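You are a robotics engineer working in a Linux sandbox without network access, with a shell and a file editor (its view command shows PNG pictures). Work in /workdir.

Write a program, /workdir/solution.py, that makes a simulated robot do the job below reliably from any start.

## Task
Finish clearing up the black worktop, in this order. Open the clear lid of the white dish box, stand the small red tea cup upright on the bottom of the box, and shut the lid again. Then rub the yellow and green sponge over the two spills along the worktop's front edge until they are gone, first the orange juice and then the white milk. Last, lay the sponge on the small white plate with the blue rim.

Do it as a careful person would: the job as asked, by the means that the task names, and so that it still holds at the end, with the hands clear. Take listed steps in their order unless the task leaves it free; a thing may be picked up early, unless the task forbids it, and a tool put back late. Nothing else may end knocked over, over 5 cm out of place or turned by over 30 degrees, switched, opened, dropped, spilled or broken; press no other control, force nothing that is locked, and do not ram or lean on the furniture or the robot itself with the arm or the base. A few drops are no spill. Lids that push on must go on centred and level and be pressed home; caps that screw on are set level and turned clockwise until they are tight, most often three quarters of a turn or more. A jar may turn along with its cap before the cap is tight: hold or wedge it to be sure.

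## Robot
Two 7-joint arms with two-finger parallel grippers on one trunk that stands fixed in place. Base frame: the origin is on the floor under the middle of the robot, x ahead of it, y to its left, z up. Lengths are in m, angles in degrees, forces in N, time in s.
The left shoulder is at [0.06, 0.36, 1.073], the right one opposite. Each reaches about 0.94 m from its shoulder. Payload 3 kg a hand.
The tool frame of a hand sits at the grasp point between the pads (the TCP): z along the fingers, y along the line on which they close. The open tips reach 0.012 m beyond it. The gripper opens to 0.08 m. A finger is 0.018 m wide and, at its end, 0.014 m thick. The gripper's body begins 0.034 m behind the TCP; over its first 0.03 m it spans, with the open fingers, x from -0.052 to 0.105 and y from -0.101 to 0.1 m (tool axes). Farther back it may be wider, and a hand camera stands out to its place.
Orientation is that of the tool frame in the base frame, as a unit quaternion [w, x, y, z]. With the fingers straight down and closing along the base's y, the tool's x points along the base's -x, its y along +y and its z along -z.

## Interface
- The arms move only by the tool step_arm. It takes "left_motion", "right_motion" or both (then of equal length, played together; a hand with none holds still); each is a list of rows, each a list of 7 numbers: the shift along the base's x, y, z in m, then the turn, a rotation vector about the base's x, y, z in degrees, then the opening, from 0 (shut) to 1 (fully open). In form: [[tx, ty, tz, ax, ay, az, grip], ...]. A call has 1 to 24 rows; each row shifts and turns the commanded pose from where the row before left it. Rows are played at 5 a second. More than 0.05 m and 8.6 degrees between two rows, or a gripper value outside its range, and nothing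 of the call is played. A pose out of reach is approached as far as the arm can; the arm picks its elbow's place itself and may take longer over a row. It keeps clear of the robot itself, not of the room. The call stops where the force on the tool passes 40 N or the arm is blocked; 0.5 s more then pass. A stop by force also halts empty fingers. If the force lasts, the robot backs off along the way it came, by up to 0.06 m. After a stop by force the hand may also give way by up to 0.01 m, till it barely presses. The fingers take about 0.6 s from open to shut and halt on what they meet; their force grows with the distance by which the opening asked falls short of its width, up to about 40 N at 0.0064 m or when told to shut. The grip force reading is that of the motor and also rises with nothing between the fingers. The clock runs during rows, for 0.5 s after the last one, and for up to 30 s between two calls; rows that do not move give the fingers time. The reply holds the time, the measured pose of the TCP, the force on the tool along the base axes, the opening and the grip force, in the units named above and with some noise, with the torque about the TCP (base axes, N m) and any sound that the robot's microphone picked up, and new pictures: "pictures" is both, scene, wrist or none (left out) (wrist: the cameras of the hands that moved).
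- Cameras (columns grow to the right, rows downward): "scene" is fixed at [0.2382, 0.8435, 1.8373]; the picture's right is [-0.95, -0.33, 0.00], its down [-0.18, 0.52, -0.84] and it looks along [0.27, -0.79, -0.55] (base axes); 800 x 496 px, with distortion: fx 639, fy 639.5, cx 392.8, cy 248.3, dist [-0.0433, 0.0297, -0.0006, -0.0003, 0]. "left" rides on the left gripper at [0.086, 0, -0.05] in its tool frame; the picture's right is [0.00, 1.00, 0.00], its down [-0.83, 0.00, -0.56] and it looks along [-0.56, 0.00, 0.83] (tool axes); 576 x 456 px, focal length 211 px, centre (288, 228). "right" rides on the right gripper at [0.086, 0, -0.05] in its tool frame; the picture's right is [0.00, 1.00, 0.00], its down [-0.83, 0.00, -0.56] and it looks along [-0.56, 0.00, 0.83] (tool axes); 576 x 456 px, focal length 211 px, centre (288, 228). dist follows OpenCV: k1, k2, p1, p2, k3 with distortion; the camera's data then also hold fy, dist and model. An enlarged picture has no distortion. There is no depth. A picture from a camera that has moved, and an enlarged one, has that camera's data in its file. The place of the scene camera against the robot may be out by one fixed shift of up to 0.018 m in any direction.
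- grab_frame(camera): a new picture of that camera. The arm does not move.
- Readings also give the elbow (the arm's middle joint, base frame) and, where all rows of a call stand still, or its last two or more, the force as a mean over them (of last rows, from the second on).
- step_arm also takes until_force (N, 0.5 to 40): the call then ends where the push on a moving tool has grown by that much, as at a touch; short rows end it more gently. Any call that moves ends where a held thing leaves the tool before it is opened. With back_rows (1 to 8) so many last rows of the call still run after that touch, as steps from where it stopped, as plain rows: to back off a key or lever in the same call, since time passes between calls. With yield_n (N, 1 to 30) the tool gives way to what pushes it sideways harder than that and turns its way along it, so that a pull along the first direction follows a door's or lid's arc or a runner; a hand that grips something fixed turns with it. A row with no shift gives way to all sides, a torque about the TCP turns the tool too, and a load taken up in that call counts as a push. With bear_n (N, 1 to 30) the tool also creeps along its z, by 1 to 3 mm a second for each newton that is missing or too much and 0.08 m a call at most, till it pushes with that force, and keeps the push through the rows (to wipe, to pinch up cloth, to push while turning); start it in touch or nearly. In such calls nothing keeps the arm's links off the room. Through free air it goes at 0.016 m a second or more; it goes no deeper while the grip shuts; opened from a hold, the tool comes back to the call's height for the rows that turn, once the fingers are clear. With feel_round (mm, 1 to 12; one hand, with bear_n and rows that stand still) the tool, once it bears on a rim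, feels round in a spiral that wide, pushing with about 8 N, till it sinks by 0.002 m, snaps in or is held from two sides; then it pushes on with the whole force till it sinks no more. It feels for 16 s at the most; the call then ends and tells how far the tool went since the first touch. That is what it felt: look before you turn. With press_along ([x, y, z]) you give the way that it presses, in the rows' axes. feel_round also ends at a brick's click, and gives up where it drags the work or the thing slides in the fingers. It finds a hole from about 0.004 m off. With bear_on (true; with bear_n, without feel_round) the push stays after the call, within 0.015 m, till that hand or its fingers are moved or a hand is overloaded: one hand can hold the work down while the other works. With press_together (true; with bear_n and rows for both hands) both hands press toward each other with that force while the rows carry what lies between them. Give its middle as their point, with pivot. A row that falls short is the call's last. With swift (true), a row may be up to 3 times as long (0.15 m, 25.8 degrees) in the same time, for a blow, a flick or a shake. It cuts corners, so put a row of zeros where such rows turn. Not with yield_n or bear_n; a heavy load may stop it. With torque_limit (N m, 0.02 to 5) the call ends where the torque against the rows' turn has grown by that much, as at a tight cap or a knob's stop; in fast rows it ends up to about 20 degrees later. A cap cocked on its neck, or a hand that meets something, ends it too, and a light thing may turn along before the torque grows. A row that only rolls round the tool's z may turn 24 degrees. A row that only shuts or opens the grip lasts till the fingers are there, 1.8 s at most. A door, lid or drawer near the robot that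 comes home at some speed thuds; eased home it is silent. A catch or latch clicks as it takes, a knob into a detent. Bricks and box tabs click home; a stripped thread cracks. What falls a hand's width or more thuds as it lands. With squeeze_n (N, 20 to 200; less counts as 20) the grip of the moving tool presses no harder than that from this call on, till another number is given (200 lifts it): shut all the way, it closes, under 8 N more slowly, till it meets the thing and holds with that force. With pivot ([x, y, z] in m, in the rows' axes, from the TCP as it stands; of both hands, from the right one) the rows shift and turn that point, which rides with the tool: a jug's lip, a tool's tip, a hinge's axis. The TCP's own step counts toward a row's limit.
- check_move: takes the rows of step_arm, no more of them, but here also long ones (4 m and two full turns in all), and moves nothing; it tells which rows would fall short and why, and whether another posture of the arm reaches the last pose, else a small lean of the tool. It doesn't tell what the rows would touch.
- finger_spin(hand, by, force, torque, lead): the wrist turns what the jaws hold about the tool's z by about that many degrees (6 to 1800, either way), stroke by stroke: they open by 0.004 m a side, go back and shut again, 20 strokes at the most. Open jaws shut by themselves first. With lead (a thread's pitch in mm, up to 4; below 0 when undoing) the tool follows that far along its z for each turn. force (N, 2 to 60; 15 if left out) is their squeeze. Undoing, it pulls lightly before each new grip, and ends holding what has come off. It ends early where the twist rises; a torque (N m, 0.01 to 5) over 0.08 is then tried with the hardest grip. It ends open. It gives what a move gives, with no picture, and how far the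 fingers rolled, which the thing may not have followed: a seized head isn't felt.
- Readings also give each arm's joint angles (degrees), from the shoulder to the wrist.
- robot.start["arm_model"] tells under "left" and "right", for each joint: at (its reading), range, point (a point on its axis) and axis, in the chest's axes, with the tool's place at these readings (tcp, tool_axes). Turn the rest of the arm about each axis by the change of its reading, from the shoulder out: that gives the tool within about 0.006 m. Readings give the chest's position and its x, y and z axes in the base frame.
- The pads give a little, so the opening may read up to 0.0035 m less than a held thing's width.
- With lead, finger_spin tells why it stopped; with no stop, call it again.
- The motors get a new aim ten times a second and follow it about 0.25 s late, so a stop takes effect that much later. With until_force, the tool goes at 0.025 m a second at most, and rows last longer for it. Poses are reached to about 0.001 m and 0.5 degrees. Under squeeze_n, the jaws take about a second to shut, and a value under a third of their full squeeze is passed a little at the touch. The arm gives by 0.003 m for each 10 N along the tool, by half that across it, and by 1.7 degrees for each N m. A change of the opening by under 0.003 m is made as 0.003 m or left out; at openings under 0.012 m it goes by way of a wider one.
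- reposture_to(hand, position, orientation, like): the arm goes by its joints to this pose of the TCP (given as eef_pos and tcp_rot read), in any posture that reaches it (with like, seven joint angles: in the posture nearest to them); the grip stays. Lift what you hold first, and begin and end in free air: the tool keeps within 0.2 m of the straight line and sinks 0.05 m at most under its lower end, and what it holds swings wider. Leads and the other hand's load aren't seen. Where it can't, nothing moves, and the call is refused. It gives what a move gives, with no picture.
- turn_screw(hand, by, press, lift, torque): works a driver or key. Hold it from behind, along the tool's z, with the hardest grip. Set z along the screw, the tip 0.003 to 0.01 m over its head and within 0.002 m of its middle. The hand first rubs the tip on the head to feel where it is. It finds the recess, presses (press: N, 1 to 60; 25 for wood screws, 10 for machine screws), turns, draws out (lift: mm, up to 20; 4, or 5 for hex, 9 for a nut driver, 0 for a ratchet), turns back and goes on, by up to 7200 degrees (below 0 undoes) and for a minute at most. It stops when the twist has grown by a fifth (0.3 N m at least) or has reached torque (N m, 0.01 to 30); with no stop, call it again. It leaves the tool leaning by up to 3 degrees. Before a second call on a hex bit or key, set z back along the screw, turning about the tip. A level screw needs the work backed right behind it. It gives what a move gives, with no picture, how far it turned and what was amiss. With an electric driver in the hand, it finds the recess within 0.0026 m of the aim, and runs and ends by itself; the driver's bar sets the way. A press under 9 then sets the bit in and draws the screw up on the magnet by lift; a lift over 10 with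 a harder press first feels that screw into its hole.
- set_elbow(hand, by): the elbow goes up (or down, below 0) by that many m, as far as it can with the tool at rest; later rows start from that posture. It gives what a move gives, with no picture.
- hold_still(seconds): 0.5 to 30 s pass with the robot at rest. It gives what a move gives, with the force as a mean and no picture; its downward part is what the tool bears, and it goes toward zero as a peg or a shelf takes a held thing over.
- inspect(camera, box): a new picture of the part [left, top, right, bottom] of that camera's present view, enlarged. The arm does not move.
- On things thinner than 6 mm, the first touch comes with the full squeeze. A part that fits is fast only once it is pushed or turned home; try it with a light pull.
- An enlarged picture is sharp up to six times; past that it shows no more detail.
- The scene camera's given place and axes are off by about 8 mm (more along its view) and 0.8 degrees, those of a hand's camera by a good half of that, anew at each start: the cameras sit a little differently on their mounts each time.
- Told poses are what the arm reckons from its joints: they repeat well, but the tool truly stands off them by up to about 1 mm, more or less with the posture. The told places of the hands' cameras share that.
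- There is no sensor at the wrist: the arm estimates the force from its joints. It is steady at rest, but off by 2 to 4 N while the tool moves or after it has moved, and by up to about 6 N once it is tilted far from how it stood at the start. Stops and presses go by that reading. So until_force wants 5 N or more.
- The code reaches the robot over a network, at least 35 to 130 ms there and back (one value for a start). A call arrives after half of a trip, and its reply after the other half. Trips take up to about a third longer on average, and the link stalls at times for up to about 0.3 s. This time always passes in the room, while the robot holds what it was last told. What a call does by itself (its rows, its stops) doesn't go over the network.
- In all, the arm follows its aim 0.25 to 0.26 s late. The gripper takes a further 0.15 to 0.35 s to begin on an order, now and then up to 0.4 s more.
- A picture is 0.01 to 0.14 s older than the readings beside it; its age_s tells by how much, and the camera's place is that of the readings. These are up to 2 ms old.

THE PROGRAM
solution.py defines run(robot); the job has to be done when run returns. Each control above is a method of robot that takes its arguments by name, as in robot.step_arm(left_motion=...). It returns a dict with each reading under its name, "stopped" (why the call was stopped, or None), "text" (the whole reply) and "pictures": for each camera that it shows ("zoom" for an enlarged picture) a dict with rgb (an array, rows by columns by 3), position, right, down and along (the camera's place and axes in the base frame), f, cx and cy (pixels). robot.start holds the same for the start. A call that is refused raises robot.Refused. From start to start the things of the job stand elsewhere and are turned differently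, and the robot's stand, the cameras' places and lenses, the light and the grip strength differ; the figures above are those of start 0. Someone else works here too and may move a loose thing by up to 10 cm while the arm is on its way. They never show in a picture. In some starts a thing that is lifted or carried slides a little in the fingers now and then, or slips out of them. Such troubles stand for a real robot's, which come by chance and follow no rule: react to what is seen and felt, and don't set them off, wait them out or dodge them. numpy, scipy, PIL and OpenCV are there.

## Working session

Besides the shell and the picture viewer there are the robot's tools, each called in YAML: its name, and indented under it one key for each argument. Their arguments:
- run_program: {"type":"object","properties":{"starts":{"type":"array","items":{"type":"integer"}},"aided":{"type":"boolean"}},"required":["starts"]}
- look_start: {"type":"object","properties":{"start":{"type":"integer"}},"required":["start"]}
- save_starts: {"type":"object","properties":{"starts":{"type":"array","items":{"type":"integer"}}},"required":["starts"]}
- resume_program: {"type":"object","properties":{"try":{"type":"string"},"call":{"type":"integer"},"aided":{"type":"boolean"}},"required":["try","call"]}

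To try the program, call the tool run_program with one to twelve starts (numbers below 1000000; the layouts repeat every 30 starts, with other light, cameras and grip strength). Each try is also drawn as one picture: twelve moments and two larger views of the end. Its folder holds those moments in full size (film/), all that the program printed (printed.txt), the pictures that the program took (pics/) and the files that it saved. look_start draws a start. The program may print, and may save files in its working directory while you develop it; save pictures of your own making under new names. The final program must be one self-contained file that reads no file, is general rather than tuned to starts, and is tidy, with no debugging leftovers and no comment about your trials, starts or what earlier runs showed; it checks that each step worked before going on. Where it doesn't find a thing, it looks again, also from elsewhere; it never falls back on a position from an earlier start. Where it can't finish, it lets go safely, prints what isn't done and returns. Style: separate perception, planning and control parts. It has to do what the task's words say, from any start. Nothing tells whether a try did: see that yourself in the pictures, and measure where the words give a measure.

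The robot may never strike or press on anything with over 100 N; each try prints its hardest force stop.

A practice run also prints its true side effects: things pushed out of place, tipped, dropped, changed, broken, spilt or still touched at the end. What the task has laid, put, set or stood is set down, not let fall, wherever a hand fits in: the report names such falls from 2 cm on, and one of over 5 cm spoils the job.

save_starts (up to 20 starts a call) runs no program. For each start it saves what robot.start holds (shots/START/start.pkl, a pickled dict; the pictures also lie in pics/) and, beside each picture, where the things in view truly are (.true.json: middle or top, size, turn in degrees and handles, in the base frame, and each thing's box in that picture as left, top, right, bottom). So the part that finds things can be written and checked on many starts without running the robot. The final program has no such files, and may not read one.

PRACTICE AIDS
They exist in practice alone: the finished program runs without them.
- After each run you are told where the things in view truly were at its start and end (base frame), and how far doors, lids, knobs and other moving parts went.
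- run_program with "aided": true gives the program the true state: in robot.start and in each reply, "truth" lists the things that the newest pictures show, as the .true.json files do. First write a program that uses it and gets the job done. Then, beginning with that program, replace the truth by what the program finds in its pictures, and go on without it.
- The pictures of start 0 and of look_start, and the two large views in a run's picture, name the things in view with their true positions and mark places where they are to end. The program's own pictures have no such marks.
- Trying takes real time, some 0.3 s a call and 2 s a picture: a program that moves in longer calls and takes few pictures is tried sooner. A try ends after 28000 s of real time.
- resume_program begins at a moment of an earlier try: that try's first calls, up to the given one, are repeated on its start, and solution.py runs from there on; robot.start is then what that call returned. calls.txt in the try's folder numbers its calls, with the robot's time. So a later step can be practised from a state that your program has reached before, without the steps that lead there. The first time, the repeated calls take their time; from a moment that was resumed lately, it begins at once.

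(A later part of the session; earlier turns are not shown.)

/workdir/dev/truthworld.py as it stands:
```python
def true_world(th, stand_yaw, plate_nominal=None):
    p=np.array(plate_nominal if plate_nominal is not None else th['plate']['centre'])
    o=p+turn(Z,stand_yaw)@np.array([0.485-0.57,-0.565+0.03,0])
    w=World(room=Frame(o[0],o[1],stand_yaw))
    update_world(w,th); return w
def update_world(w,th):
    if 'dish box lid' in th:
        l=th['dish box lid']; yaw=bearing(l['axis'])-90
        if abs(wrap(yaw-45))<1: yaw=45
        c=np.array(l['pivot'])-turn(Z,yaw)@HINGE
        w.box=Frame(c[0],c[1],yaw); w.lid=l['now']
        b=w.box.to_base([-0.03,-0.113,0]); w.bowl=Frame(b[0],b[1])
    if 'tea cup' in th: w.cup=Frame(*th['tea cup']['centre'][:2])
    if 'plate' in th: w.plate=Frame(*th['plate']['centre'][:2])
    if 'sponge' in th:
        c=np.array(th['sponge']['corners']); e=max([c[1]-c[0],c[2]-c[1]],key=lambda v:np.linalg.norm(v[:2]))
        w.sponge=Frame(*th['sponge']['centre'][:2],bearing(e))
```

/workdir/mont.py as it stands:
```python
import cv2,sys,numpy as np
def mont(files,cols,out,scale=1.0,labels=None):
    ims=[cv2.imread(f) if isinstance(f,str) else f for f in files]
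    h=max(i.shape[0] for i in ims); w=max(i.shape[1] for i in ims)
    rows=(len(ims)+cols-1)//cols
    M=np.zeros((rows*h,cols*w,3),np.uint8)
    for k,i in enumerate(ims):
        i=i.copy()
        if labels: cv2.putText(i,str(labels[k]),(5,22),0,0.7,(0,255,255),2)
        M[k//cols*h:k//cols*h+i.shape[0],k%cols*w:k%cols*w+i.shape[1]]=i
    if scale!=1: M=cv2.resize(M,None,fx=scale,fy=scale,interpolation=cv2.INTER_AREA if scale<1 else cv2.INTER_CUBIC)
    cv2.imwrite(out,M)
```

```bash
cd /workdir && for s in 145 158; do echo == $s; grep -E "view|find_cup|RETRY|fit_tab|STEP|find_lid" runs/028_start$s/log.txt | sed 's/Frame//; s/\([0-9]\.[0-9][0-9][0-9][0-9]\)[0-9]*/\1/g' | awk '/STEP find the/{exit}1' | cut -c1-130; done
```

```text
== 145
       fit_tab ((x=0.8663, y=-0.2596, yaw=-0.7422), 1.1695, 0.8166)
       find_lid 1.1695
       find_cup Sighting(place=(x=0.5042, y=-0.2423, yaw=11.1817), stance='upright', error=0.0010)
       find_cup Sighting(place=(x=0.4985, y=-0.2384, yaw=195.3291), stance='lying', error=0.0022)
STEP open the lid
   view 0 survey<open_lid
       fit_tab ((x=0.8653, y=-0.2552, yaw=-0.8177), 1.0841, 0.9166)
       find_lid 1.0841
   view 1 sight_tab<shift_box
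   view 2 survey<shift_box
       fit_tab ((x=0.7434, y=-0.2530, yaw=-0.5216), 3.1261, 0.85)
       find_lid 3.1261
   view 3 sight_tab<swing_lid
       fit_tab ((x=0.7497, y=-0.2565, yaw=-0.5216), 2.6191, 0.7209)
   view 4 survey<open_lid
       fit_tab ((x=0.7440, y=-0.2548, yaw=-0.3234), 76.8949, 1.0)
       find_lid 76.8949
STEP stand the cup in the box
   view 5 look<stow_cup
   view 6 look<seek
       find_cup Sighting(place=(x=0.4978, y=-0.2394, yaw=-1.1696), stance='upright', error=0.0007)
   view 7 confirm<close_on
       find_cup Sighting(place=(x=0.4969, y=-0.2397, yaw=-2.8726), stance='upright', error=0.0003)
   view 8 confirm<close_on
       find_cup Sighting(place=(x=0.4986, y=-0.2395, yaw=1.9359), stance='upright', error=0.0019)
   view 9 look<seek
       find_cup Sighting(place=(x=0.7715, y=-0.2183, yaw=180.3187), stance='lying', error=0.0019)
RETRY Trying again, as the right arm has no way to turn the cup upright.
STEP stand the cup in the box
   view 10 look<stow_cup
   view 11 look<seek
       find_cup Sighting(place=(x=0.7636, y=-0.2177, yaw=-16.2769), stance='upright', error=0.0017)
STEP shut the lid
   view 12 survey<shut_lid
       fit_tab ((x=0.7439, y=-0.2548, yaw=-0.3034), 76.8275, 1.0)
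       find_lid 76.8275
   view 13 sight_tab<swing_lid
       fit_tab ((x=0.7479, y=-0.2563, yaw=-0.3034), 76.4673, 1.0)
   view 14 sight_tab<shift_box
       fit_tab ((x=0.7526, y=-0.2544, yaw=-0.3034), 7.4366, 0.9666)
   view 15 survey<shift_box
       fit_tab ((x=0.8483, y=-0.2542, yaw=-0.6227), 3.2660, 1.0)
       find_lid 3.2660
   view 16 sight_tab<swing_lid
       fit_tab ((x=0.8134, y=-0.2479, yaw=-0.6227), 4.9532, 0.7666)
RETRY Trying again, as the lid's tab is not where it was.
STEP shut the lid
   view 17 survey<shut_lid
       fit_tab ((x=0.8482, y=-0.2528, yaw=-0.5984), 3.1598, 0.9)
       find_lid 3.1598
   view 18 sight_tab<swing_lid
       fit_tab ((x=0.8050, y=-0.2387, yaw=-0.5984), 4.9494, 0.35)
RETRY Trying again, as the lid's tab is not where it was.
STEP shut the lid
   view 19 survey<shut_lid
       fit_tab ((x=0.8482, y=-0.2539, yaw=-0.6927), 3.2330, 0.95)
       find_lid 3.2330
   view 20 sight_tab<swing_lid
       fit_tab ((x=0.8590, y=-0.2569, yaw=-0.6927), 2.2366, 0.8833)
   view 21 survey<shut_lid
       fit_tab ((x=0.8481, y=-0.2541, yaw=-0.6640), 1.0632, 0.9833)
       find_lid 1.0632
== 158
       fit_tab ((x=0.7520, y=0.3543, yaw=44.8551), 1.5597, 0.9166)
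       find_lid 1.5597
       find_cup Sighting(place=(x=0.5581, y=0.2337, yaw=206.5873), stance='lying', error=0.0011)
       find_cup Sighting(place=(x=0.5615, y=0.2442, yaw=5.3491), stance='upright', error=0.0009)
STEP open the lid
   view 0 survey<open_lid
       fit_tab ((x=0.7565, y=0.3520, yaw=44.7899), 1.0993, 1.0)
       find_lid 1.0993
   view 1 sight_tab<swing_lid
   view 2 survey<open_lid
       fit_tab ((x=0.7573, y=0.3527, yaw=44.7046), 75.0440, 1.0)
       find_lid 75.0440
STEP stand the cup in the box
   view 3 look<stow_cup
   view 4 look<seek
       find_cup Sighting(place=(x=0.5576, y=0.2408, yaw=-1.0401), stance='upright', error=0.0005)
   view 5 confirm<close_on
       find_cup Sighting(place=(x=0.5561, y=0.2412, yaw=-0.5103), stance='upright', error=0.0006)
   view 6 confirm<close_on
       find_cup Sighting(place=(x=0.5565, y=0.2416, yaw=1.6159), stance='upright', error=0.0027)
   view 7 look<seek
       find_cup Sighting(place=(x=0.7528, y=0.3930, yaw=226.3028), stance='lying', error=0.0019)
RETRY Trying again, as the left arm has no way to turn the cup upright.
STEP stand the cup in the box
   view 8 look<stow_cup
   view 9 look<seek
       find_cup Sighting(place=(x=0.7468, y=0.3888, yaw=-6.0114), stance='upright', error=0.0013)
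STEP shut the lid
   view 10 survey<shut_lid
       fit_tab ((x=0.7562, y=0.3519, yaw=44.8823), 75.5899, 1.0)
       find_lid 75.5899
   view 11 sight_tab<swing_lid
       fit_tab ((x=0.7677, y=0.3658, yaw=44.8823), 73.7014, 1.0)
   view 12 sight_tab<swing_lid
       fit_tab ((x=0.7674, y=0.3629, yaw=44.8823), 7.2746, 0.9833)
   view 13 survey<shut_lid
       fit_tab ((x=0.7568, y=0.3518, yaw=44.9067), 1.0305, 0.95)
       find_lid 1.0305
```

```bash
cd /workdir; ls; wc -l src/*.py; cat mkc.sh; cat dev/spy.py; cat off.py
```

```text
__pycache__
dev
fake.py
geo.py
last.sh
mk.sh
mka.sh
mkc.sh
mont.py
off.py
pics
runs
shots
solution.py
src
src_027
start0
summ.py
t1.py
t10.py
t11.py
t12.py
t13.py
t14.py
t15.py
t16.py
t17.py
t2.py
t3.py
t4.py
t5.py
t6.py
t7.py
t8.py
t9.py
v
  151 src/00_head.py
  152 src/10_perception.py
  289 src/12_finders.py
  314 src/20_planning.py
  346 src/25_motions.py
  143 src/30_control.py
  499 src/40_job.py
 1894 total
#!/bin/bash
cd /workdir; cat src/*.py "$@" > solution.py; python3 -m py_compile solution.py
import pickle, time as _time, traceback, sys as _sys
np.set_printoptions(precision=4,suppress=True,linewidth=200,legacy='1.25')
_log=open('log.txt','w')
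def _L(*a): print(*a,file=_log,flush=True)
class Spy:
    def __init__(s,robot):
        s._r=robot; s.start=robot.start; s.Refused=robot.Refused; s.th={t['name']:t for t in robot.start.get('truth',[])}; s.time=0; s.n=0
    def __getattr__(s,n):
        def call(**k):
            r=getattr(s._r,n)(**k); s.n+=1
            if 'time' in r: s.time=r['time']
            if r.get('stopped') and 'as much as was asked' not in r['stopped']: print(s.time,'STOP',n,r['stopped'][:110])
            h='left' if 'left_motion' in k or k.get('hand')=='left' else 'right'
            if 'time' in r and n!='grab_frame': _L(s.n,s.time,n,h,{a:b for a,b in k.items() if a in('until_force','squeeze_n')},r.get(h+'_eef_pos'),'F',r.get(h+'_force'),'w',r.get(h+'_gripper_width'),r.get(h+'_gripper_force'),'q',r.get(h+'_joint angles'),r.get('stopped') or '',{a:b for a,b in r.items() if 'sound' in a and b})
            if 'truth' in r and r.get('pictures'): s.th.update({t['name']:t for t in r['truth']})
            if r.get('pictures'): s.pic=r['pictures']
            return r
        return call
_views=[]
def _wrap_view():
    old=Arm.view
    def view(arm):
        v=old(arm); f=_sys._getframe(1); tag=f.f_code.co_name+'<'+f.f_back.f_code.co_name
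        _L('   view',len(_views),tag)
        _views.append(dict(tag=tag,hand=arm.name,pic=arm.robot.pic[arm.name],width=arm.width,holds=arm.holds,pitch=arm.grip_pitch,truth=dict(arm.robot.th),world=_job and {k:(x and (x.x,x.y,x.yaw) if isinstance(x,Frame) else x) for k,x in vars(_job.world).items()}))
        return v
    Arm.view=view
_wrap_view(); _job=None
def _trace(name):
    old=globals()[name]
    def f(*a,**k):
        r=old(*a,**k); _L('      ',name,len(r) if isinstance(r,np.ndarray) else r); return r
    globals()[name]=f
for _n in ('find_cup','find_sponge','find_plate','find_lid','fit_tab','refine_box','find_bowl','find_rest','find_spill','find_room'): _trace(_n)
_print=print
def print(*a,**k):
    if 'file' not in k and str(a[0]).startswith('Trying'): _L('RETRY',*a); a=(_job.arm.robot.time,a[0][:110])
    _print(*a,**k)
_run=run
_init=Job.__init__
def _ji(s,robot):
    global _job
    _init(s,robot); _job=s
Job.__init__=_ji
_steps=Job.steps
def _js(s):
    def w(what,f):
        def g(): _L('STEP',what); f()
        return g
    st=_steps(s)
    if 'PATCH' in globals(): st=PATCH(s,st)
    return [(what,w(what,f)) for what,f in st]
Job.steps=_js
def run(robot):
    robot=Spy(robot)
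    try: _run(robot); print('cpu',round(_time.process_time()))
    finally: pickle.dump(dict(start={k:v for k,v in robot.start.items()},log=_views),open('views.pkl','wb'))
"""offline helpers: load the solution's parts and a start"""
import glob,pickle,json,time
for _f in sorted(glob.glob('/workdir/src/*.py')): exec(compile(open(_f).read(),_f,'exec'))
exec(open('/workdir/dev/truthworld.py').read())
from mont import mont
np.set_printoptions(precision=3,suppress=True,linewidth=200)
def truth(s):
    th={}
    for c in ['scene','right','left']:
        for t in json.load(open(f'/workdir/shots/{s}/pics/000_{c}.true.json'))['things']: th.setdefault(t['name'],t)
    return th
def start(s): return pickle.load(open(f'/workdir/shots/{s}/start.pkl','rb'))
def tworld(s): return true_world(truth(s),45 if s%30 in (3,8,19,21) else 0,[0.52,0.02,0.831] if s%30==27 else None)
def chains(st): return {h:Chain(st['arm_model'][h],np.array(st['chest position'])) for h in HANDS}
def loadpic(f):
    p=json.load(open(f[:-3]+'json')); p={k:(np.array(v) if isinstance(v,list) else v) for k,v in p.items()}
    p['rgb']=cv2.imread(f)[:,:,::-1].copy(); return p
def parked(ch,h):
    c,r=ch[h].body(np.array([-10,-35,0,95,0,120,-10.])); return c[0],r
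def runviews(run):
    """views of a collecting run, with tag, truth and true world"""
    d=pickle.load(open(f'/workdir/runs/{run}/views.pkl','rb')); st=d['start']
    cams={h:Camera(st['pictures'][h],0.08) for h in HANDS}; out=[]
    for e in d['log']:
        v=cams[e['hand']].view(e['pic'],e['width']); v.tag=e['tag']; v.e=e; v.world=World(room=Frame(*e['room'])); update_world(v.world,e['truth']); out.append(v)
    return out
def startviews(n):
    st=start(n); return [Camera(st['pictures'][h],0.08).view(st['pictures'][h],0.08) for h in HANDS]
def bgr(v): return v.rgb.clip(0,255).astype(np.uint8)[:,:,::-1].copy()
def overlay(v,pts,box=None,k=3,col=(0,0,255)):
    im=bgr(v); x0,y0,x1,y1=box or (0,0,576,456)
    im=cv2.resize((255*(im[y0:y1,x0:x1]/255.)**0.7).astype(np.uint8),None,fx=k,fy=k,interpolation=cv2.INTER_CUBIC)
    for p in v.project(np.asarray(pts).reshape(-1,3)):
        if np.abs(p).max()<2000: cv2.circle(im,(int(round((p[0]-x0+.5)*k-.5)),int(round((p[1]-y0+.5)*k-.5))),1,col,-1)
    return im
def allviews(f='v/V.pkl'):
    out=[]
    for d in pickle.load(open('/workdir/'+f,'rb')):
        v=View.__new__(View); v.__dict__=d; out.append(v)
    return out
def spyviews(run):
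    d=pickle.load(open(glob.glob(f'/workdir/runs/{run}*/views.pkl')[0],'rb')); st=d['start']
    cams={h:Camera(st['pictures'][h],0.08) for h in HANDS}; out=[]
    for e in d['log']:
        v=cams[e['hand']].view(e['pic'],e['width'],sponge_shape(e['pitch']) if e['holds']=='sponge' else ()); v.tag=e['tag']; v.e=e
        v.world=e['world'] and World(**{k:Frame(*x) if isinstance(x,tuple) else x for k,x in e['world'].items()}); out.append(v)
    return out
def stripim(v,w):
    bare,wet=wet_strip(v,w); px=v.project(w.room.to_base(STRIP)); rgb=np.stack([sample(v.rgb[...,c],px) for c in (2,1,0)],-1)
    im=(255*(rgb/255).clip(0,1)**0.7).astype(np.uint8); im[~bare]//=3
    for n,c in zip(SPILLS,((0,0,255),(255,255,0))): cv2.drawContours(im,cv2.findContours(wet[n].astype(np.uint8),cv2.RETR_LIST,cv2.CHAIN_APPROX_NONE)[0],-1,c,1)
    return im
```

```bash
cd /workdir; cat src/00_head.py src/10_perception.py
```

```text
"""Clear the worktop: tea cup into the dish box, wipe up two spills, sponge onto the plate.

Parts: geometry and the model of the kitchen, perception, planning, control, and the job itself.
Lengths are in m and angles in degrees; places are in the robot's base frame unless said otherwise.
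"""
import contextlib
import itertools
from dataclasses import dataclass, field, replace

import cv2
import numpy as np
from scipy import ndimage, optimize
from scipy.spatial.transform import Rotation

# ======================================================================================
# Geometry and the model of the kitchen
# ======================================================================================

X, Y, Z = np.eye(3)
HANDS = ("left", "right")
FINGERS_DOWN = np.diag([-1.0, 1.0, -1.0])
MAX_OPENING = 0.08
CAMERA_PLACE = np.array([0.086, 0.0, -0.05])  # in the tool frame
CAMERA_LEAN = 34.2                            # of its view from the tool's z

TOP = 0.82  # height of the worktop
# Fixed furniture as (x range, y range, z range) in the room frame: its origin is on the floor under
# the inner corner of the worktop, x points at the wall behind the box and y runs along the front edge.
WALL_X = 0.615
FURNITURE = {
    "worktop": ((0.0, 0.7), (-0.7, 2.0), (0.0, TOP)),
    "sink top": ((-2.0, 0.0), (-0.7, 0.0), (0.0, TOP)),
    "wall": ((WALL_X, 1.0), (-0.7, 2.0), (0.0, 2.5)),
    "wall cupboard": ((0.285, 0.7), (-0.7, 0.49), (1.505, 2.5)),
    "cooker hood": ((0.105, 0.7), (0.63, 1.6), (1.54, 2.5)),
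    "dish cupboard": ((0.31, 0.7), (-0.7, -0.015), (TOP, 1.37)),
    "hob board": ((0.078, 0.535), (0.615, 1.5), (TOP, 0.833)),
    "hob": ((0.11, 0.56), (0.715, 1.5), (TOP, 0.95)),
    "glassware": ((0.08, 0.31), (-0.7, -0.24), (TOP, 1.2)),
    "tap": ((-1.2, -0.1), (-0.7, -0.3), (TOP, 1.3)),
}

# The dish box in its own frame: origin on the floor under its middle, x from the lid's tab to the hinge.
BOX_FLOOR = TOP + 0.005
BOX_FOOT = np.array([0.135, 0.202])    # half sizes of the bottom
BOX_MOUTH = np.array([0.150, 0.217])   # half sizes under the rim
RIM_HALF = np.array([0.162, 0.229])
RIM_Z, RIM_BAR = 0.989, 0.016
HINGE = np.array([0.150, 0.0, RIM_Z])
LID_HEIGHT, LID_TAPER = 0.138, 0.017
TAB_MIDDLE = np.array([-0.1605, 0.0, 1.009])
TAB_HALF = np.array([0.0125, 0.045, 0.004])
BOWL_RADIUS, BOWL_TOP = 0.092, 0.902

CUP_RADIUS, CUP_FOOT, CUP_HEIGHT = 0.030, 0.016, 0.045
SPONGE_HALF = np.array([0.045, 0.030, 0.015])
PLATE_RADIUS, PLATE_TOP, PLATE_FLOOR = 0.075, 0.842, 0.829


def unit(v):
    return v / np.linalg.norm(v, axis=-1, keepdims=True)


def turn(axis, degrees):
    """Rotation matrix about an axis."""
    return Rotation.from_rotvec(unit(np.asarray(axis, float)) * np.radians(degrees)).as_matrix()


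def turn_between(start, end):
    """Rotation vector, in degrees, that takes one orientation to another."""
    return np.degrees(Rotation.from_matrix(end @ start.T).as_rotvec())


def wrap(degrees, period=360.0):
    return (degrees + period / 2) % period - period / 2


def bearing(v):
    return float(np.degrees(np.arctan2(v[1], v[0])))


def at_height(point, z):
    return np.array([point[0], point[1], z], float)


def hand_axes(yaw, pitch=0.0, roll=0.0):
    """Tool orientation: fingers lean from straight down toward the bearing `yaw`, then roll about themselves."""
    return turn(Z, yaw) @ turn(Y, -pitch) @ FINGERS_DOWN @ turn(Z, roll)


@dataclass(frozen=True)
class Frame:
    """A place on the floor plan with a heading. Heights pass through unchanged."""
    x: float
    y: float
    yaw: float = 0.0

    @property
    def origin(self):
        return np.array([self.x, self.y, 0.0])

    @property
    def axes(self):
        return turn(Z, self.yaw)

    def to_base(self, points):
        return np.asarray(points, float) @ self.axes.T + self.origin

    def to_local(self, points):
        return (np.asarray(points, float) - self.origin) @ self.axes

    def moved(self, shift, by=0.0):
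        return Frame(self.x + shift[0], self.y + shift[1], self.yaw + by)

    def distance(self, other):
        return float(np.hypot(self.x - other.x, self.y - other.y))


def on_lid(points, angle):
    """Where points of the shut lid (box frame) lie when it is open by an angle."""
    return (np.asarray(points, float) - HINGE) @ turn(Y, angle).T + HINGE


@dataclass
class World:
    """What is known of the kitchen. A loose thing is None while it is in a hand or not found."""
    room: Frame = None
    box: Frame = None
    lid: float = 0.0
    bowl: Frame = None
    cup: Frame = None
    sponge: Frame = None
    plate: Frame = None
    spills: dict = field(default_factory=dict)  # name -> points on the worktop

    def in_box(self, point):
        return bool((np.abs(self.box.to_local(point)[:2]) < BOX_FOOT).all())

    def floor(self, point):
        """The height of what a small thing stands on at a place."""
        if self.plate and self.plate.distance(Frame(*point[:2])) < PLATE_RADIUS - 0.02:
            return PLATE_FLOOR
        return BOX_FLOOR if self.in_box(point) else TOP


class Failure(Exception):
    """A step could not be done."""


class NoWay(Failure):
    """The arm cannot get to where a step has to be done."""

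# ======================================================================================
# Perception: the hands' cameras, and fitting shapes to their pictures
# ======================================================================================

CAMERA_AXES = turn(Y, -CAMERA_LEAN) @ np.array([Y, -X, Z]).T  # right, down and along, in the tool frame


def sample(image, pixels):
    return ndimage.map_coordinates(image, [pixels[..., 1], pixels[..., 0]], order=1, mode="nearest")


class View:
    """A picture with the place of its camera. `clear` marks the pixels that the hand does not hide."""

    def __init__(self, picture, place, axes, gains=1.0):
        self.rgb = picture["rgb"].astype(np.float32) * np.float32(gains)
        self.grey = cv2.GaussianBlur(self.rgb.mean(2), (0, 0), 0.6)
        self.place, self.axes = place, axes
        self.focal, self.centre = picture["f"], np.array([picture["cx"], picture["cy"]]) - 0.5
        self.clear = np.ones(self.grey.shape, np.uint8)
        self.clear[[0, 1, -2, -1]] = self.clear[:, [0, 1, -2, -1]] = 0

    def project(self, points):
        local = (np.asarray(points) - self.place) @ self.axes
        return self.centre + self.focal * local[..., :2] / local[..., 2:].clip(1e-3)

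    def ground(self, pixels, z):
        """Where the rays through pixels meet a level plane."""
        flat = (np.asarray(pixels) - self.centre) / self.focal
        rays = np.concatenate([flat, np.ones_like(flat[..., :1])], -1) @ self.axes.T
        return self.place + rays * (z - self.place[2]) / rays[..., 2:].clip(max=-1e-3)

    def shows(self, pixels):
        return sample(self.clear, pixels) > 0

    def brightness(self, points):
        """Grey value at points of the room; NaN where they are hidden."""
        columns, rows = np.moveaxis(self.project(points).round().clip(0, np.array(self.grey.shape[::-1]) - 1), -1, 0).astype(int)
        return np.where(self.clear[rows, columns], self.grey[rows, columns], np.nan)

    def cover(self, bodies, margin=0):
        """Mask of the pixels that convex bodies cover, each given by its corners."""
        mask = np.zeros_like(self.clear)
        for corners in bodies:
            pixels = self.project(corners).clip(-3000, 3000)
            cv2.fillConvexPoly(mask, cv2.convexHull(pixels.round().astype(np.int32)), 1)
        return cv2.dilate(mask, np.ones((2 * margin + 1, 2 * margin + 1), np.uint8)) > 0


def corners_of(*spans):
    return np.array(list(itertools.product(*spans)), float)


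def edge(start, end, bright, count):
    """Samples (point, direction, way to the brighter side) along a straight edge."""
    start, end = np.asarray(start, float), np.asarray(end, float)
    return np.array([(point, unit(end - start), bright) for point in np.linspace(start, end, count)])


def placed(edges, axes, origin):
    out = edges @ axes.T
    out[:, 0] += origin
    return out


def across(view, edges):
    """Pixels of edge samples, and unit normals in the picture that point to their brighter side."""
    points, along, bright = np.moveaxis(edges, -2, 0)
    pixels = view.project(points)
    normals = (view.project(points + 1e-3 * along) - pixels)[..., ::-1] * [1, -1]
    normals *= np.sign(((view.project(points + 1e-3 * bright) - pixels) * normals).sum(-1, keepdims=True))
    return pixels, normals / (np.linalg.norm(normals, axis=-1, keepdims=True) + 1e-9)


def contrast(view, edges, reach):
    """For each edge sample, how much brighter its bright side is (-1 to 1); 0 where it is hidden."""
    pixels, normals = across(view, edges)
    bright, dark = sample(view.grey, pixels + reach * normals), sample(view.grey, pixels - reach * normals)
    return (bright - dark) / (bright + dark + 30) * view.shows(pixels)


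def fit_edges(views, model, guess, spread, reaches=(6, 3, 2)):
    """Move a model's edges onto the edges in pictures.

    model(values, view) gives the edge samples; `spread` is how far the values may be from the guess.
    Gives the values, and the share of the samples in sight that found their edge.
    """
    values, share = np.array(guess, float), 0.0
    for reach in reaches:
        steps, rows, gaps, seen = np.arange(-reach - 1, reach + 1.01, 0.25), [], [], 0
        for view in views:
            edges = model(values, view)
            pixels, normals = across(view, edges)
            line = pixels[:, None] + steps[:, None] * normals[:, None]
            profile = sample(view.grey, line)
            rise = (profile[:, 8:] - profile[:, :-8]) / np.sqrt((profile[:, 8:] + profile[:, :-8] + 30) * 250)
            best = (rise * (1 - 0.4 * (steps[4:-4] / reach) ** 2)).argmax(1)
            visible = view.shows(line).all(1)
            found = visible & (rise[np.arange(len(best)), best] > 0.03)
            moved = [view.project(model(values + delta, view)[:, 0]) for delta in np.diag(spread) / 100]
            rows.append(np.stack([((m - pixels) * normals).sum(1) * 100 for m in moved], 1)[found])
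            gaps.append(steps[4:-4][best][found])
            seen += visible.sum()
        rows, gaps = np.concatenate(rows), np.concatenate(gaps)
        change = np.zeros(len(values))
        for scale in np.geomspace(reach, 0.6, 5):
            weighted = rows.T / (1 + ((gaps - rows @ change) / scale) ** 2)
            change = np.linalg.solve(weighted @ rows + np.eye(len(values)), weighted @ gaps + (guess - values) / spread)
        values = values + change * spread
        share = (np.abs(gaps - rows @ change) < 1.2).sum() / max(seen, 20)
    return values, share


class Camera:
    """A hand's camera. How it truly sits on its mount is measured on the fingers that it sees."""

    def __init__(self, picture, opening):
        edges = []
        for side in (-1, 1):  # where the dark pad meets the white finger: along its front, and across its back end
            front, back = side * (opening / 2 + 0.009), side * (opening / 2 + 0.0077)
            edges += [edge((0.0088, front, -0.004), (0.0088, front, 0.0095), side * Y, 14),
                      edge((0.007, back, -0.0062), (-0.006, back, -0.0062), side * Y, 14)]
        edges = np.concatenate(edges)
        view = View(picture, CAMERA_PLACE, CAMERA_AXES)

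        def model(values, _):
            twist = Rotation.from_rotvec(np.radians(values[3:])).as_matrix().T
            return placed(edges, twist, CAMERA_PLACE - twist @ (CAMERA_PLACE + values[:3]))

        shifts = corners_of(*[np.arange(-0.012, 0.0121, 0.001)] * 3)
        tried = edges - shifts[:, None, None] * np.array([1, 0, 0])[:, None]
        shift = shifts[np.minimum(contrast(view, tried, 2.0), 0.35).sum(1).argmax()]
        values, self.share = fit_edges([view], model, [*shift, 0, 0, 0], np.array([0.004] * 3 + [0.4] * 3), (3, 2, 2))
        self.shift, self.twist = values[:3], Rotation.from_rotvec(np.radians(values[3:])).as_matrix()
        pixels, normals = across(view, model(values, view))
        white = np.median([sample(view.rgb[..., c], pixels + 4 * normals) for c in range(3)], 1)
        self.gains = white.mean() / white

    def view(self, picture, opening, load=()):
        """The view that a picture gives. `load` holds the corners of a held thing in the tool frame."""
        tool = np.array([picture["right"], picture["down"], picture["along"]]).T @ CAMERA_AXES.T
        tcp = picture["position"] - tool @ CAMERA_PLACE
        view = View(picture, picture["position"] + tool @ self.shift, tool @ self.twist @ CAMERA_AXES, self.gains)
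        view.tcp, view.tool = tcp, tool
        tip = corners_of((-0.009, 0.009), (-0.001, 0.014), (-0.009, 0.012))
        shank = np.concatenate([corners_of((-0.01, 0.01), (0.005, 0.017), [-0.009]),
                                corners_of((-0.011, 0.011), (0.0, 0.028), [-0.036])])
        hand = [(part + opening / 2 * Y) * [1, side, 1] for part in (tip, shank) for side in (-1, 1)]
        hand.append(corners_of((0.0, 0.022), (-0.1, 0.1), (-0.045, -0.034)))
        view.clear[view.cover([tcp + part @ tool.T for part in hand + [load] if len(part)], 3)] = 0
        return view
```

```bash
cd /workdir; cat src/12_finders.py
```

```text
# ======================================================================================
# Perception: finding the things
# ======================================================================================

BASE = Frame(0.0, 0.0)
ROOM_EDGES = np.concatenate([edge((0, 0.04, TOP), (0, 0.75, TOP), -X, 20),
                             edge((-0.25, -0.004, TOP - 0.03), (-0.03, -0.004, TOP - 0.03), Y, 10)])
BOARD_EDGE = edge((0.2, 0.615, TOP + 0.01), (0.5, 0.615, TOP + 0.01), Y, 14)


def circle(radius, z, count=32):
    """Edge samples round a level disc that is brighter than the ground."""
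    out = np.array([turn(Z, angle)[:, 0] for angle in np.arange(count) * 360 / count])
    return np.stack([radius * out + z * Z, np.cross(Z, out), -out], 1)


def outline(view, points, count):
    """Edge samples, evenly spread, round a bright convex body as a camera sees it."""
    pixels = view.project(points).astype(np.float32)
    ring = cv2.convexHull(pixels, returnPoints=False)[:, 0]
    ring = np.append(ring, ring[0])
    way = np.append(0, np.linalg.norm(np.diff(pixels[ring], axis=0), axis=1).cumsum())
    side, part = np.divmod(np.interp((np.arange(count) + 0.5) * way[-1] / count, way, np.arange(len(ring))), 1)
    start, end = points[ring[side.astype(int)]], points[ring[side.astype(int) + 1]]
    places = start + part[:, None] * (end - start)
    return np.stack([places, unit(end - start), unit(points.mean(0) - places)], 1)


def rounded_block(middle, half, radius):
    """Points on a block with rounded edges."""
    directions = unit(corners_of(*[(1e-3, 0.4, 1)] * 3))
    return np.concatenate([middle + sign * (half - radius + radius * directions) for sign in corners_of(*[(-1, 1)] * 3)])


def search(views, edges, frame, xs, ys, yaws, reach, score=lambda c: c.clip(-0.3, 0.3)):
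    """Try an outline all over a grid in a frame. Gives the place where it stands out most, and how much."""
    shifts = frame.to_base(corners_of(xs, ys, [0.0]))
    scores = np.zeros((len(yaws), len(shifts)))
    for (i, yaw), view in itertools.product(enumerate(yaws), views):
        points, _, way = np.moveaxis(edges @ turn(Z, frame.yaw + yaw).T, 1, 0)
        bright, dark = (view.brightness(shifts[:, None] + points + side * reach * way) for side in (1, -1))
        scores[i] += score(np.nan_to_num((bright - dark) / (bright + dark + 30))).mean(1) / len(views)
    i, j = np.unravel_index(scores.argmax(), scores.shape)
    return Frame(*shifts[j, :2], frame.yaw + yaws[i]), scores[i, j]


def fit_frame(views, edges, guess, spread, reaches=(6, 3, 2)):
    """Fit the place of a rigid outline; edges(view) gives its samples in its own frame."""
    samples = {view: edges(view) for view in views}
    values, share = fit_edges(views, lambda v, view: placed(samples[view], turn(Z, v[2]), v * [1, 1, 0]),
                              [guess.x, guess.y, guess.yaw], np.array(spread), reaches)
    return Frame(*map(float, values)), share


def find_room(views):
    """The room frame, from the dark worktop's front edge and its inner corner."""
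    room, _ = search(views, ROOM_EDGES, BASE, np.arange(0.1, 1.0, 0.025), np.arange(-1.0, 0.5, 0.025),
                     np.arange(-70, 71, 3.5), 0.025)
    room, share = fit_frame(views, lambda _: ROOM_EDGES, room, (0.03, 0.03, 3), (10, 5, 2))
    return refine_room(views, room) if share > 0.4 else None


def refine_room(views, room, edges=np.concatenate([ROOM_EDGES, BOARD_EDGE])):
    return fit_frame(views, lambda _: edges, room, (0.004, 0.004, 0.2), (7, 4, 2))[0]


def box_edges(eye=None):
    """Edges of the box's foot and rim; for an eye in the box's frame, only those that stand against the ground."""
    edges = []
    for axis, sign in itertools.product((0, 1), (-1, 1)):
        out, along = sign * np.eye(3)[axis], np.eye(3)[1 - axis]
        foot, rim = BOX_FOOT[axis] * out + TOP * Z, RIM_HALF[axis] * out + RIM_Z * Z
        past_rim = None if eye is None else (eye - foot) @ out - (rim - foot) @ out * (eye[2] - TOP) / (RIM_Z - RIM_BAR - TOP)
        if eye is None or past_rim > 0.03:
            reach = (BOX_FOOT[1 - axis] - 0.035) * along
            edges.append(edge(foot - reach, foot + reach, -out, 16))
        if eye is None or past_rim < -0.03 and eye[2] > RIM_Z + 0.06:
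            reach = (RIM_HALF[1 - axis] - 0.015) * along
            edges.append(edge(rim - reach, rim + reach, -out, 16))
    return np.concatenate(edges)


def refine_box(views, box, reaches=(6, 3, 2)):
    """The box's place, fitted anew from where it was; None if it is not there."""
    fitted, share = fit_frame(views, lambda view: box_edges(box.to_local(view.place)), box, (0.01, 0.01, 1), reaches)
    return fitted if share > 0.4 else None


TAB_POINTS = rounded_block(TAB_MIDDLE, TAB_HALF, 0.003)


def tab_score(views, box, angle):
    """How well the white tab stands out, on its sides and its ends, with the lid at an angle (-1 to 1)."""
    scores = []
    for view in views:
        edges = outline(view, box.to_base(on_lid(TAB_POINTS, angle)), 60)
        marks, sides = (contrast(view, edges, 2.5) / 0.08).clip(-1, 1), np.abs(edges[:, 1] @ box.axes[:, 1]) > 0.7
        scores.append(min(marks[sides].mean(), marks[~sides].mean()) if 0 < sides.mean() < 1 else 0.0)
    return np.mean(scores)


def fit_tab(views, box, angle, play, reaches):
    """The box's place and the lid's angle that fit the tab best, and the share of its outline that was found."""
    samples = {view: outline(view, box.to_base(on_lid(TAB_POINTS, angle)), 60) for view in views}
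    hinge = box.to_base(HINGE)

    def model(values, view):
        swing = turn(box.axes[:, 1], values[2] - angle)
        return placed(samples[view], swing, hinge - swing @ hinge + values * [1, 1, 0])

    values, share = fit_edges(views, model, [0, 0, angle], np.array([play, play, 2.0]), reaches)
    return box.moved(values[:2]), float(values[2]), share


def find_lid(views, box):
    """The angle of the lid, from its tab; None if the tab is not seen."""
    angles = np.arange(0.0, 83.0)
    scores = np.array([tab_score(views, box, angle) for angle in angles])
    if scores.max() < 0.62:
        return None
    angle = np.median(angles[(scores > scores.max() - 0.05) & (np.abs(angles - angles[scores.argmax()]) < 6)])
    return max(fit_tab(views, box, angle, 1e-5, (3, 2))[1], 0.0)


def find_box(views, room):
    """The box, with the side on which the lid has its tab."""
    box, _ = search(views, box_edges()[::2], room, np.arange(0.1, 0.5, 0.02), np.arange(-0.1, 0.9, 0.02),
                    np.arange(-90, 90, 5), 0.012, lambda c: c.clip(0, 0.3))
    box = refine_box(views, box, (8, 4, 2))
    return box and max((box, box.moved((0, 0), 180)),
                       key=lambda box: max(tab_score(views, box, angle) for angle in np.arange(0, 83, 2)))


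def find_bowl(view, box):
    """The bowl in the box: white on white, so either side of its rim may be the brighter."""
    return search([view], circle(BOWL_RADIUS, BOWL_TOP, 48), box, np.arange(-0.055, 0.056, 0.003),
                  np.arange(-0.125, 0.126, 0.003), [0], 0.004, lambda c: np.abs(c).clip(0, 0.05))[0]


def find_plate(views, room):
    rim = circle(PLATE_RADIUS, PLATE_TOP)
    plate, _ = search(views, rim, room, np.arange(0.03, 0.55, 0.008), np.arange(-0.1, 0.85, 0.008), [0], 0.007)
    plate, share = fit_frame(views, lambda _: rim, plate, (0.01, 0.01, 1e-3), (8, 4, 2))

    def blueness(radius):
        points = plate.to_base(circle(radius, PLATE_TOP - 0.002)[:, 0])
        return np.mean([sample(view.rgb[..., 2] - view.rgb[..., 0], view.project(points)) for view in views])

    return plate if share > 0.35 and blueness(PLATE_RADIUS - 0.009) > blueness(PLATE_RADIUS - 0.03) + 1 else None


COLOURS = {"red": (2, 12, 0.45), "orange": (26, 8, 0.35), "yellow": (50, 9, 0.4), "green": (125, 35, 0.2)}
DIRECTIONS = circle(1, 0, 36)[:, 0, :2]


def coloured(rgb, name):
    """How strongly each pixel has a colour, which is given by its hue, its spread and its least saturation."""
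    hue, saturation, value = np.moveaxis(cv2.cvtColor(cv2.GaussianBlur(rgb, (0, 0), 0.7), cv2.COLOR_RGB2HSV), 2, 0)
    middle, spread, least = COLOURS[name]
    return saturation * value * ((np.abs(wrap(hue - middle)) < spread) & (saturation > least) & (saturation * value > 8))


def main_patch(mask, weights=None):
    """The largest connected part of a mask, or the one with most weight."""
    labels, _ = ndimage.label(mask)
    sizes = np.bincount(labels[mask], None if weights is None else weights[mask], minlength=2)
    return labels == 1 + sizes[1:].argmax()


def patches(view, *names):
    """Masks of the patches that hold the first colour and may hold the others, without their faint reflections."""
    strengths = [coloured(view.rgb, name) * view.clear for name in names]
    labels, _ = ndimage.label(ndimage.binary_closing(sum(strengths) > 0, iterations=2))
    sizes = np.bincount(labels[strengths[0] > 0], minlength=1)
    for label in 1 + np.flatnonzero(sizes[1:] > 20):
        parts = [strength * (labels == label) for strength in strengths]
        near = ndimage.distance_transform_edt(parts[0] == 0) < 1.5 * np.sqrt(sizes[label])
        firm = near & (sum(part > 0.35 * np.percentile(part[part > 0], 85) for part in parts if part.any()) > 0)
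        yield main_patch(ndimage.binary_closing(firm, iterations=2) | firm, parts[0])


def silhouette_gaps(view, mask):
    """A function that tells, in each direction, by how many pixels a body's points stand out over a patch."""
    pixels = np.argwhere(mask & ~ndimage.binary_erosion(mask))[:, ::-1]
    reach = pixels @ DIRECTIONS.T
    uncut = view.shows(pixels[reach.argmax(0)] + 3 * DIRECTIONS)

    def gaps(points):
        over = (view.project(points) @ DIRECTIONS.T).max(0) - reach.max(0) + 0.4
        return np.where(uncut, over, over.clip(max=0)) / max(uncut.mean(), 0.1)

    return gaps


@dataclass
class Sighting:
    place: Frame
    stance: str
    error: float  # mean distance between the outline that is seen and the one that is expected


def fit_body(view, mask, stances, floor):
    """Where and how a thing stands, from its patch. stances: name -> (points on a floor at 0, headings to try)."""
    gaps, middle, sightings = silhouette_gaps(view, mask), np.argwhere(mask).mean(0)[::-1], []
    for (stance, (body, yaws)) in stances.items():
        body = body + floor * Z
        guess = view.ground(middle, body[:, 2].mean())
        for yaw in yaws:
            fit = optimize.least_squares(lambda v: gaps(Frame(*v).to_base(body)), [*guess[:2], yaw], loss="soft_l1",
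                                         x_scale=(0.001, 0.001, 1), max_nfev=20, diff_step=1e-5)
            scale = (guess - view.place) @ view.axes[:, 2] / view.focal
            sightings.append(Sighting(Frame(*map(float, fit.x)), stance, np.abs(fit.fun).mean() * scale))
    return min(sightings, key=lambda sighting: sighting.error)


CUP_POINTS = np.concatenate([circle(CUP_FOOT, 0)[:, 0], circle(CUP_RADIUS, CUP_HEIGHT)[:, 0]])
CUP_LYING = turn(Y, 90 - np.degrees(np.arctan2(CUP_RADIUS - CUP_FOOT, CUP_HEIGHT)))  # mouth toward x
CUP_STANCES = {
    "upright": (CUP_POINTS, [0]),
    "upside down": (CUP_POINTS * [1, 1, -1] + CUP_HEIGHT * Z, [0]),
    "lying": ((CUP_POINTS - CUP_FOOT * X) @ CUP_LYING.T - 0.03 * X, np.arange(0, 360, 60)),
}
SPONGE_STANCES = {"flat": (rounded_block((SPONGE_HALF[2] + 0.001) * Z, SPONGE_HALF + 0.0015, 0.003), np.arange(0, 180, 45))}


def find_thing(view, world, colours, stances):
    """The best sighting of a coloured thing on the worktop or in the box; None if there is none."""
    sightings = []
    for mask in patches(view, *colours):
        middle = np.argwhere(mask).mean(0)[::-1]
        spot = view.ground(middle, TOP + 0.02)
        x, y, _ = world.room.to_local(spot)
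        if -0.03 < x < WALL_X and -0.3 < y < 0.9:
            sightings.append(fit_body(view, mask, stances, world.floor(spot)))
    return min((s for s in sightings if s.error < 0.008), key=lambda s: s.error, default=None)


def find_cup(view, world):
    return find_thing(view, world, ["red"], CUP_STANCES)


def find_sponge(view, world):
    return (find_thing(view, world, ["green", "yellow"], SPONGE_STANCES)
            or find_thing(view, world, ["yellow", "green"], SPONGE_STANCES))


SPILLS = ("orange juice", "white milk")
STRIP_STEP = 0.002
STRIP = np.stack(np.meshgrid(np.arange(0.008, 0.2, STRIP_STEP), np.arange(-0.1, 0.61, STRIP_STEP), [TOP],
                             indexing="ij"), -1)[:, :, 0]


def wet_strip(view, world):
    """The worktop's front strip from above: where it is bare, and where each kind of spill wets it."""
    bodies = [world.box.to_base(np.concatenate([corners_of(*np.outer(half + 0.004, (-1, 1)), [z]) for half, z in
                                                ((BOX_FOOT, TOP), (RIM_HALF, RIM_Z - RIM_BAR), (RIM_HALF, RIM_Z))]))]
    for thing, points in ((world.plate, np.concatenate([circle(PLATE_RADIUS + 0.003, z)[:, 0] for z in (0.015, 0.022)])),
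                          (world.sponge, SPONGE_STANCES["flat"][0]), (world.cup, CUP_POINTS)):
        if thing:
            bodies.append(thing.to_base(points + TOP * Z))
    points = world.room.to_base(STRIP)
    pixels = view.project(points)
    bare = sample(((view.clear > 0) & ~view.cover(bodies, 2)).astype(np.float32), pixels) > 0.99
    front, _ = fit_frame([view], lambda _: ROOM_EDGES[:20], world.room, (0.005, 1e-4, 0.5), (10, 4))
    bare &= front.to_local(points)[..., 0] > 0.006
    rgb = np.stack([sample(view.rgb[..., c], pixels) for c in range(3)], -1)
    ground = np.median(rgb[bare]) if bare.any() else 0.0
    pale = (rgb.min(2) > 2 * ground + 25) & (rgb.min(2) > 0.75 * rgb.max(2))
    orange = coloured(rgb, "orange") > 0.4 * ground + 14
    return bare, dict(zip(SPILLS, (orange & bare, pale & bare)))


def find_spill(view, world, name):
    """Points on the worktop that a spill covers."""
    wet = ndimage.binary_opening(wet_strip(view, world)[1][name], iterations=2)
    return world.room.to_base(STRIP[ndimage.binary_dilation(main_patch(wet))]) if wet.sum() > 50 else None


def find_rest(views, world, name):
    """What is left on and round a spill's place. A lamp's glare is not in the same place in two views; a spill is."""
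    spill = world.room.to_local(world.spills[name])
    near = ((STRIP > spill.min(0) - 0.035) & (STRIP < spill.max(0) + 0.035)).all(2)
    strips = [wet_strip(view, world) for view in views]
    wet = near & np.any([wet[name] for _, wet in strips], 0)
    for bare, seen in strips:
        wet &= ndimage.binary_dilation(seen[name], iterations=2) | ~bare
    return world.room.to_base(STRIP[wet])
```

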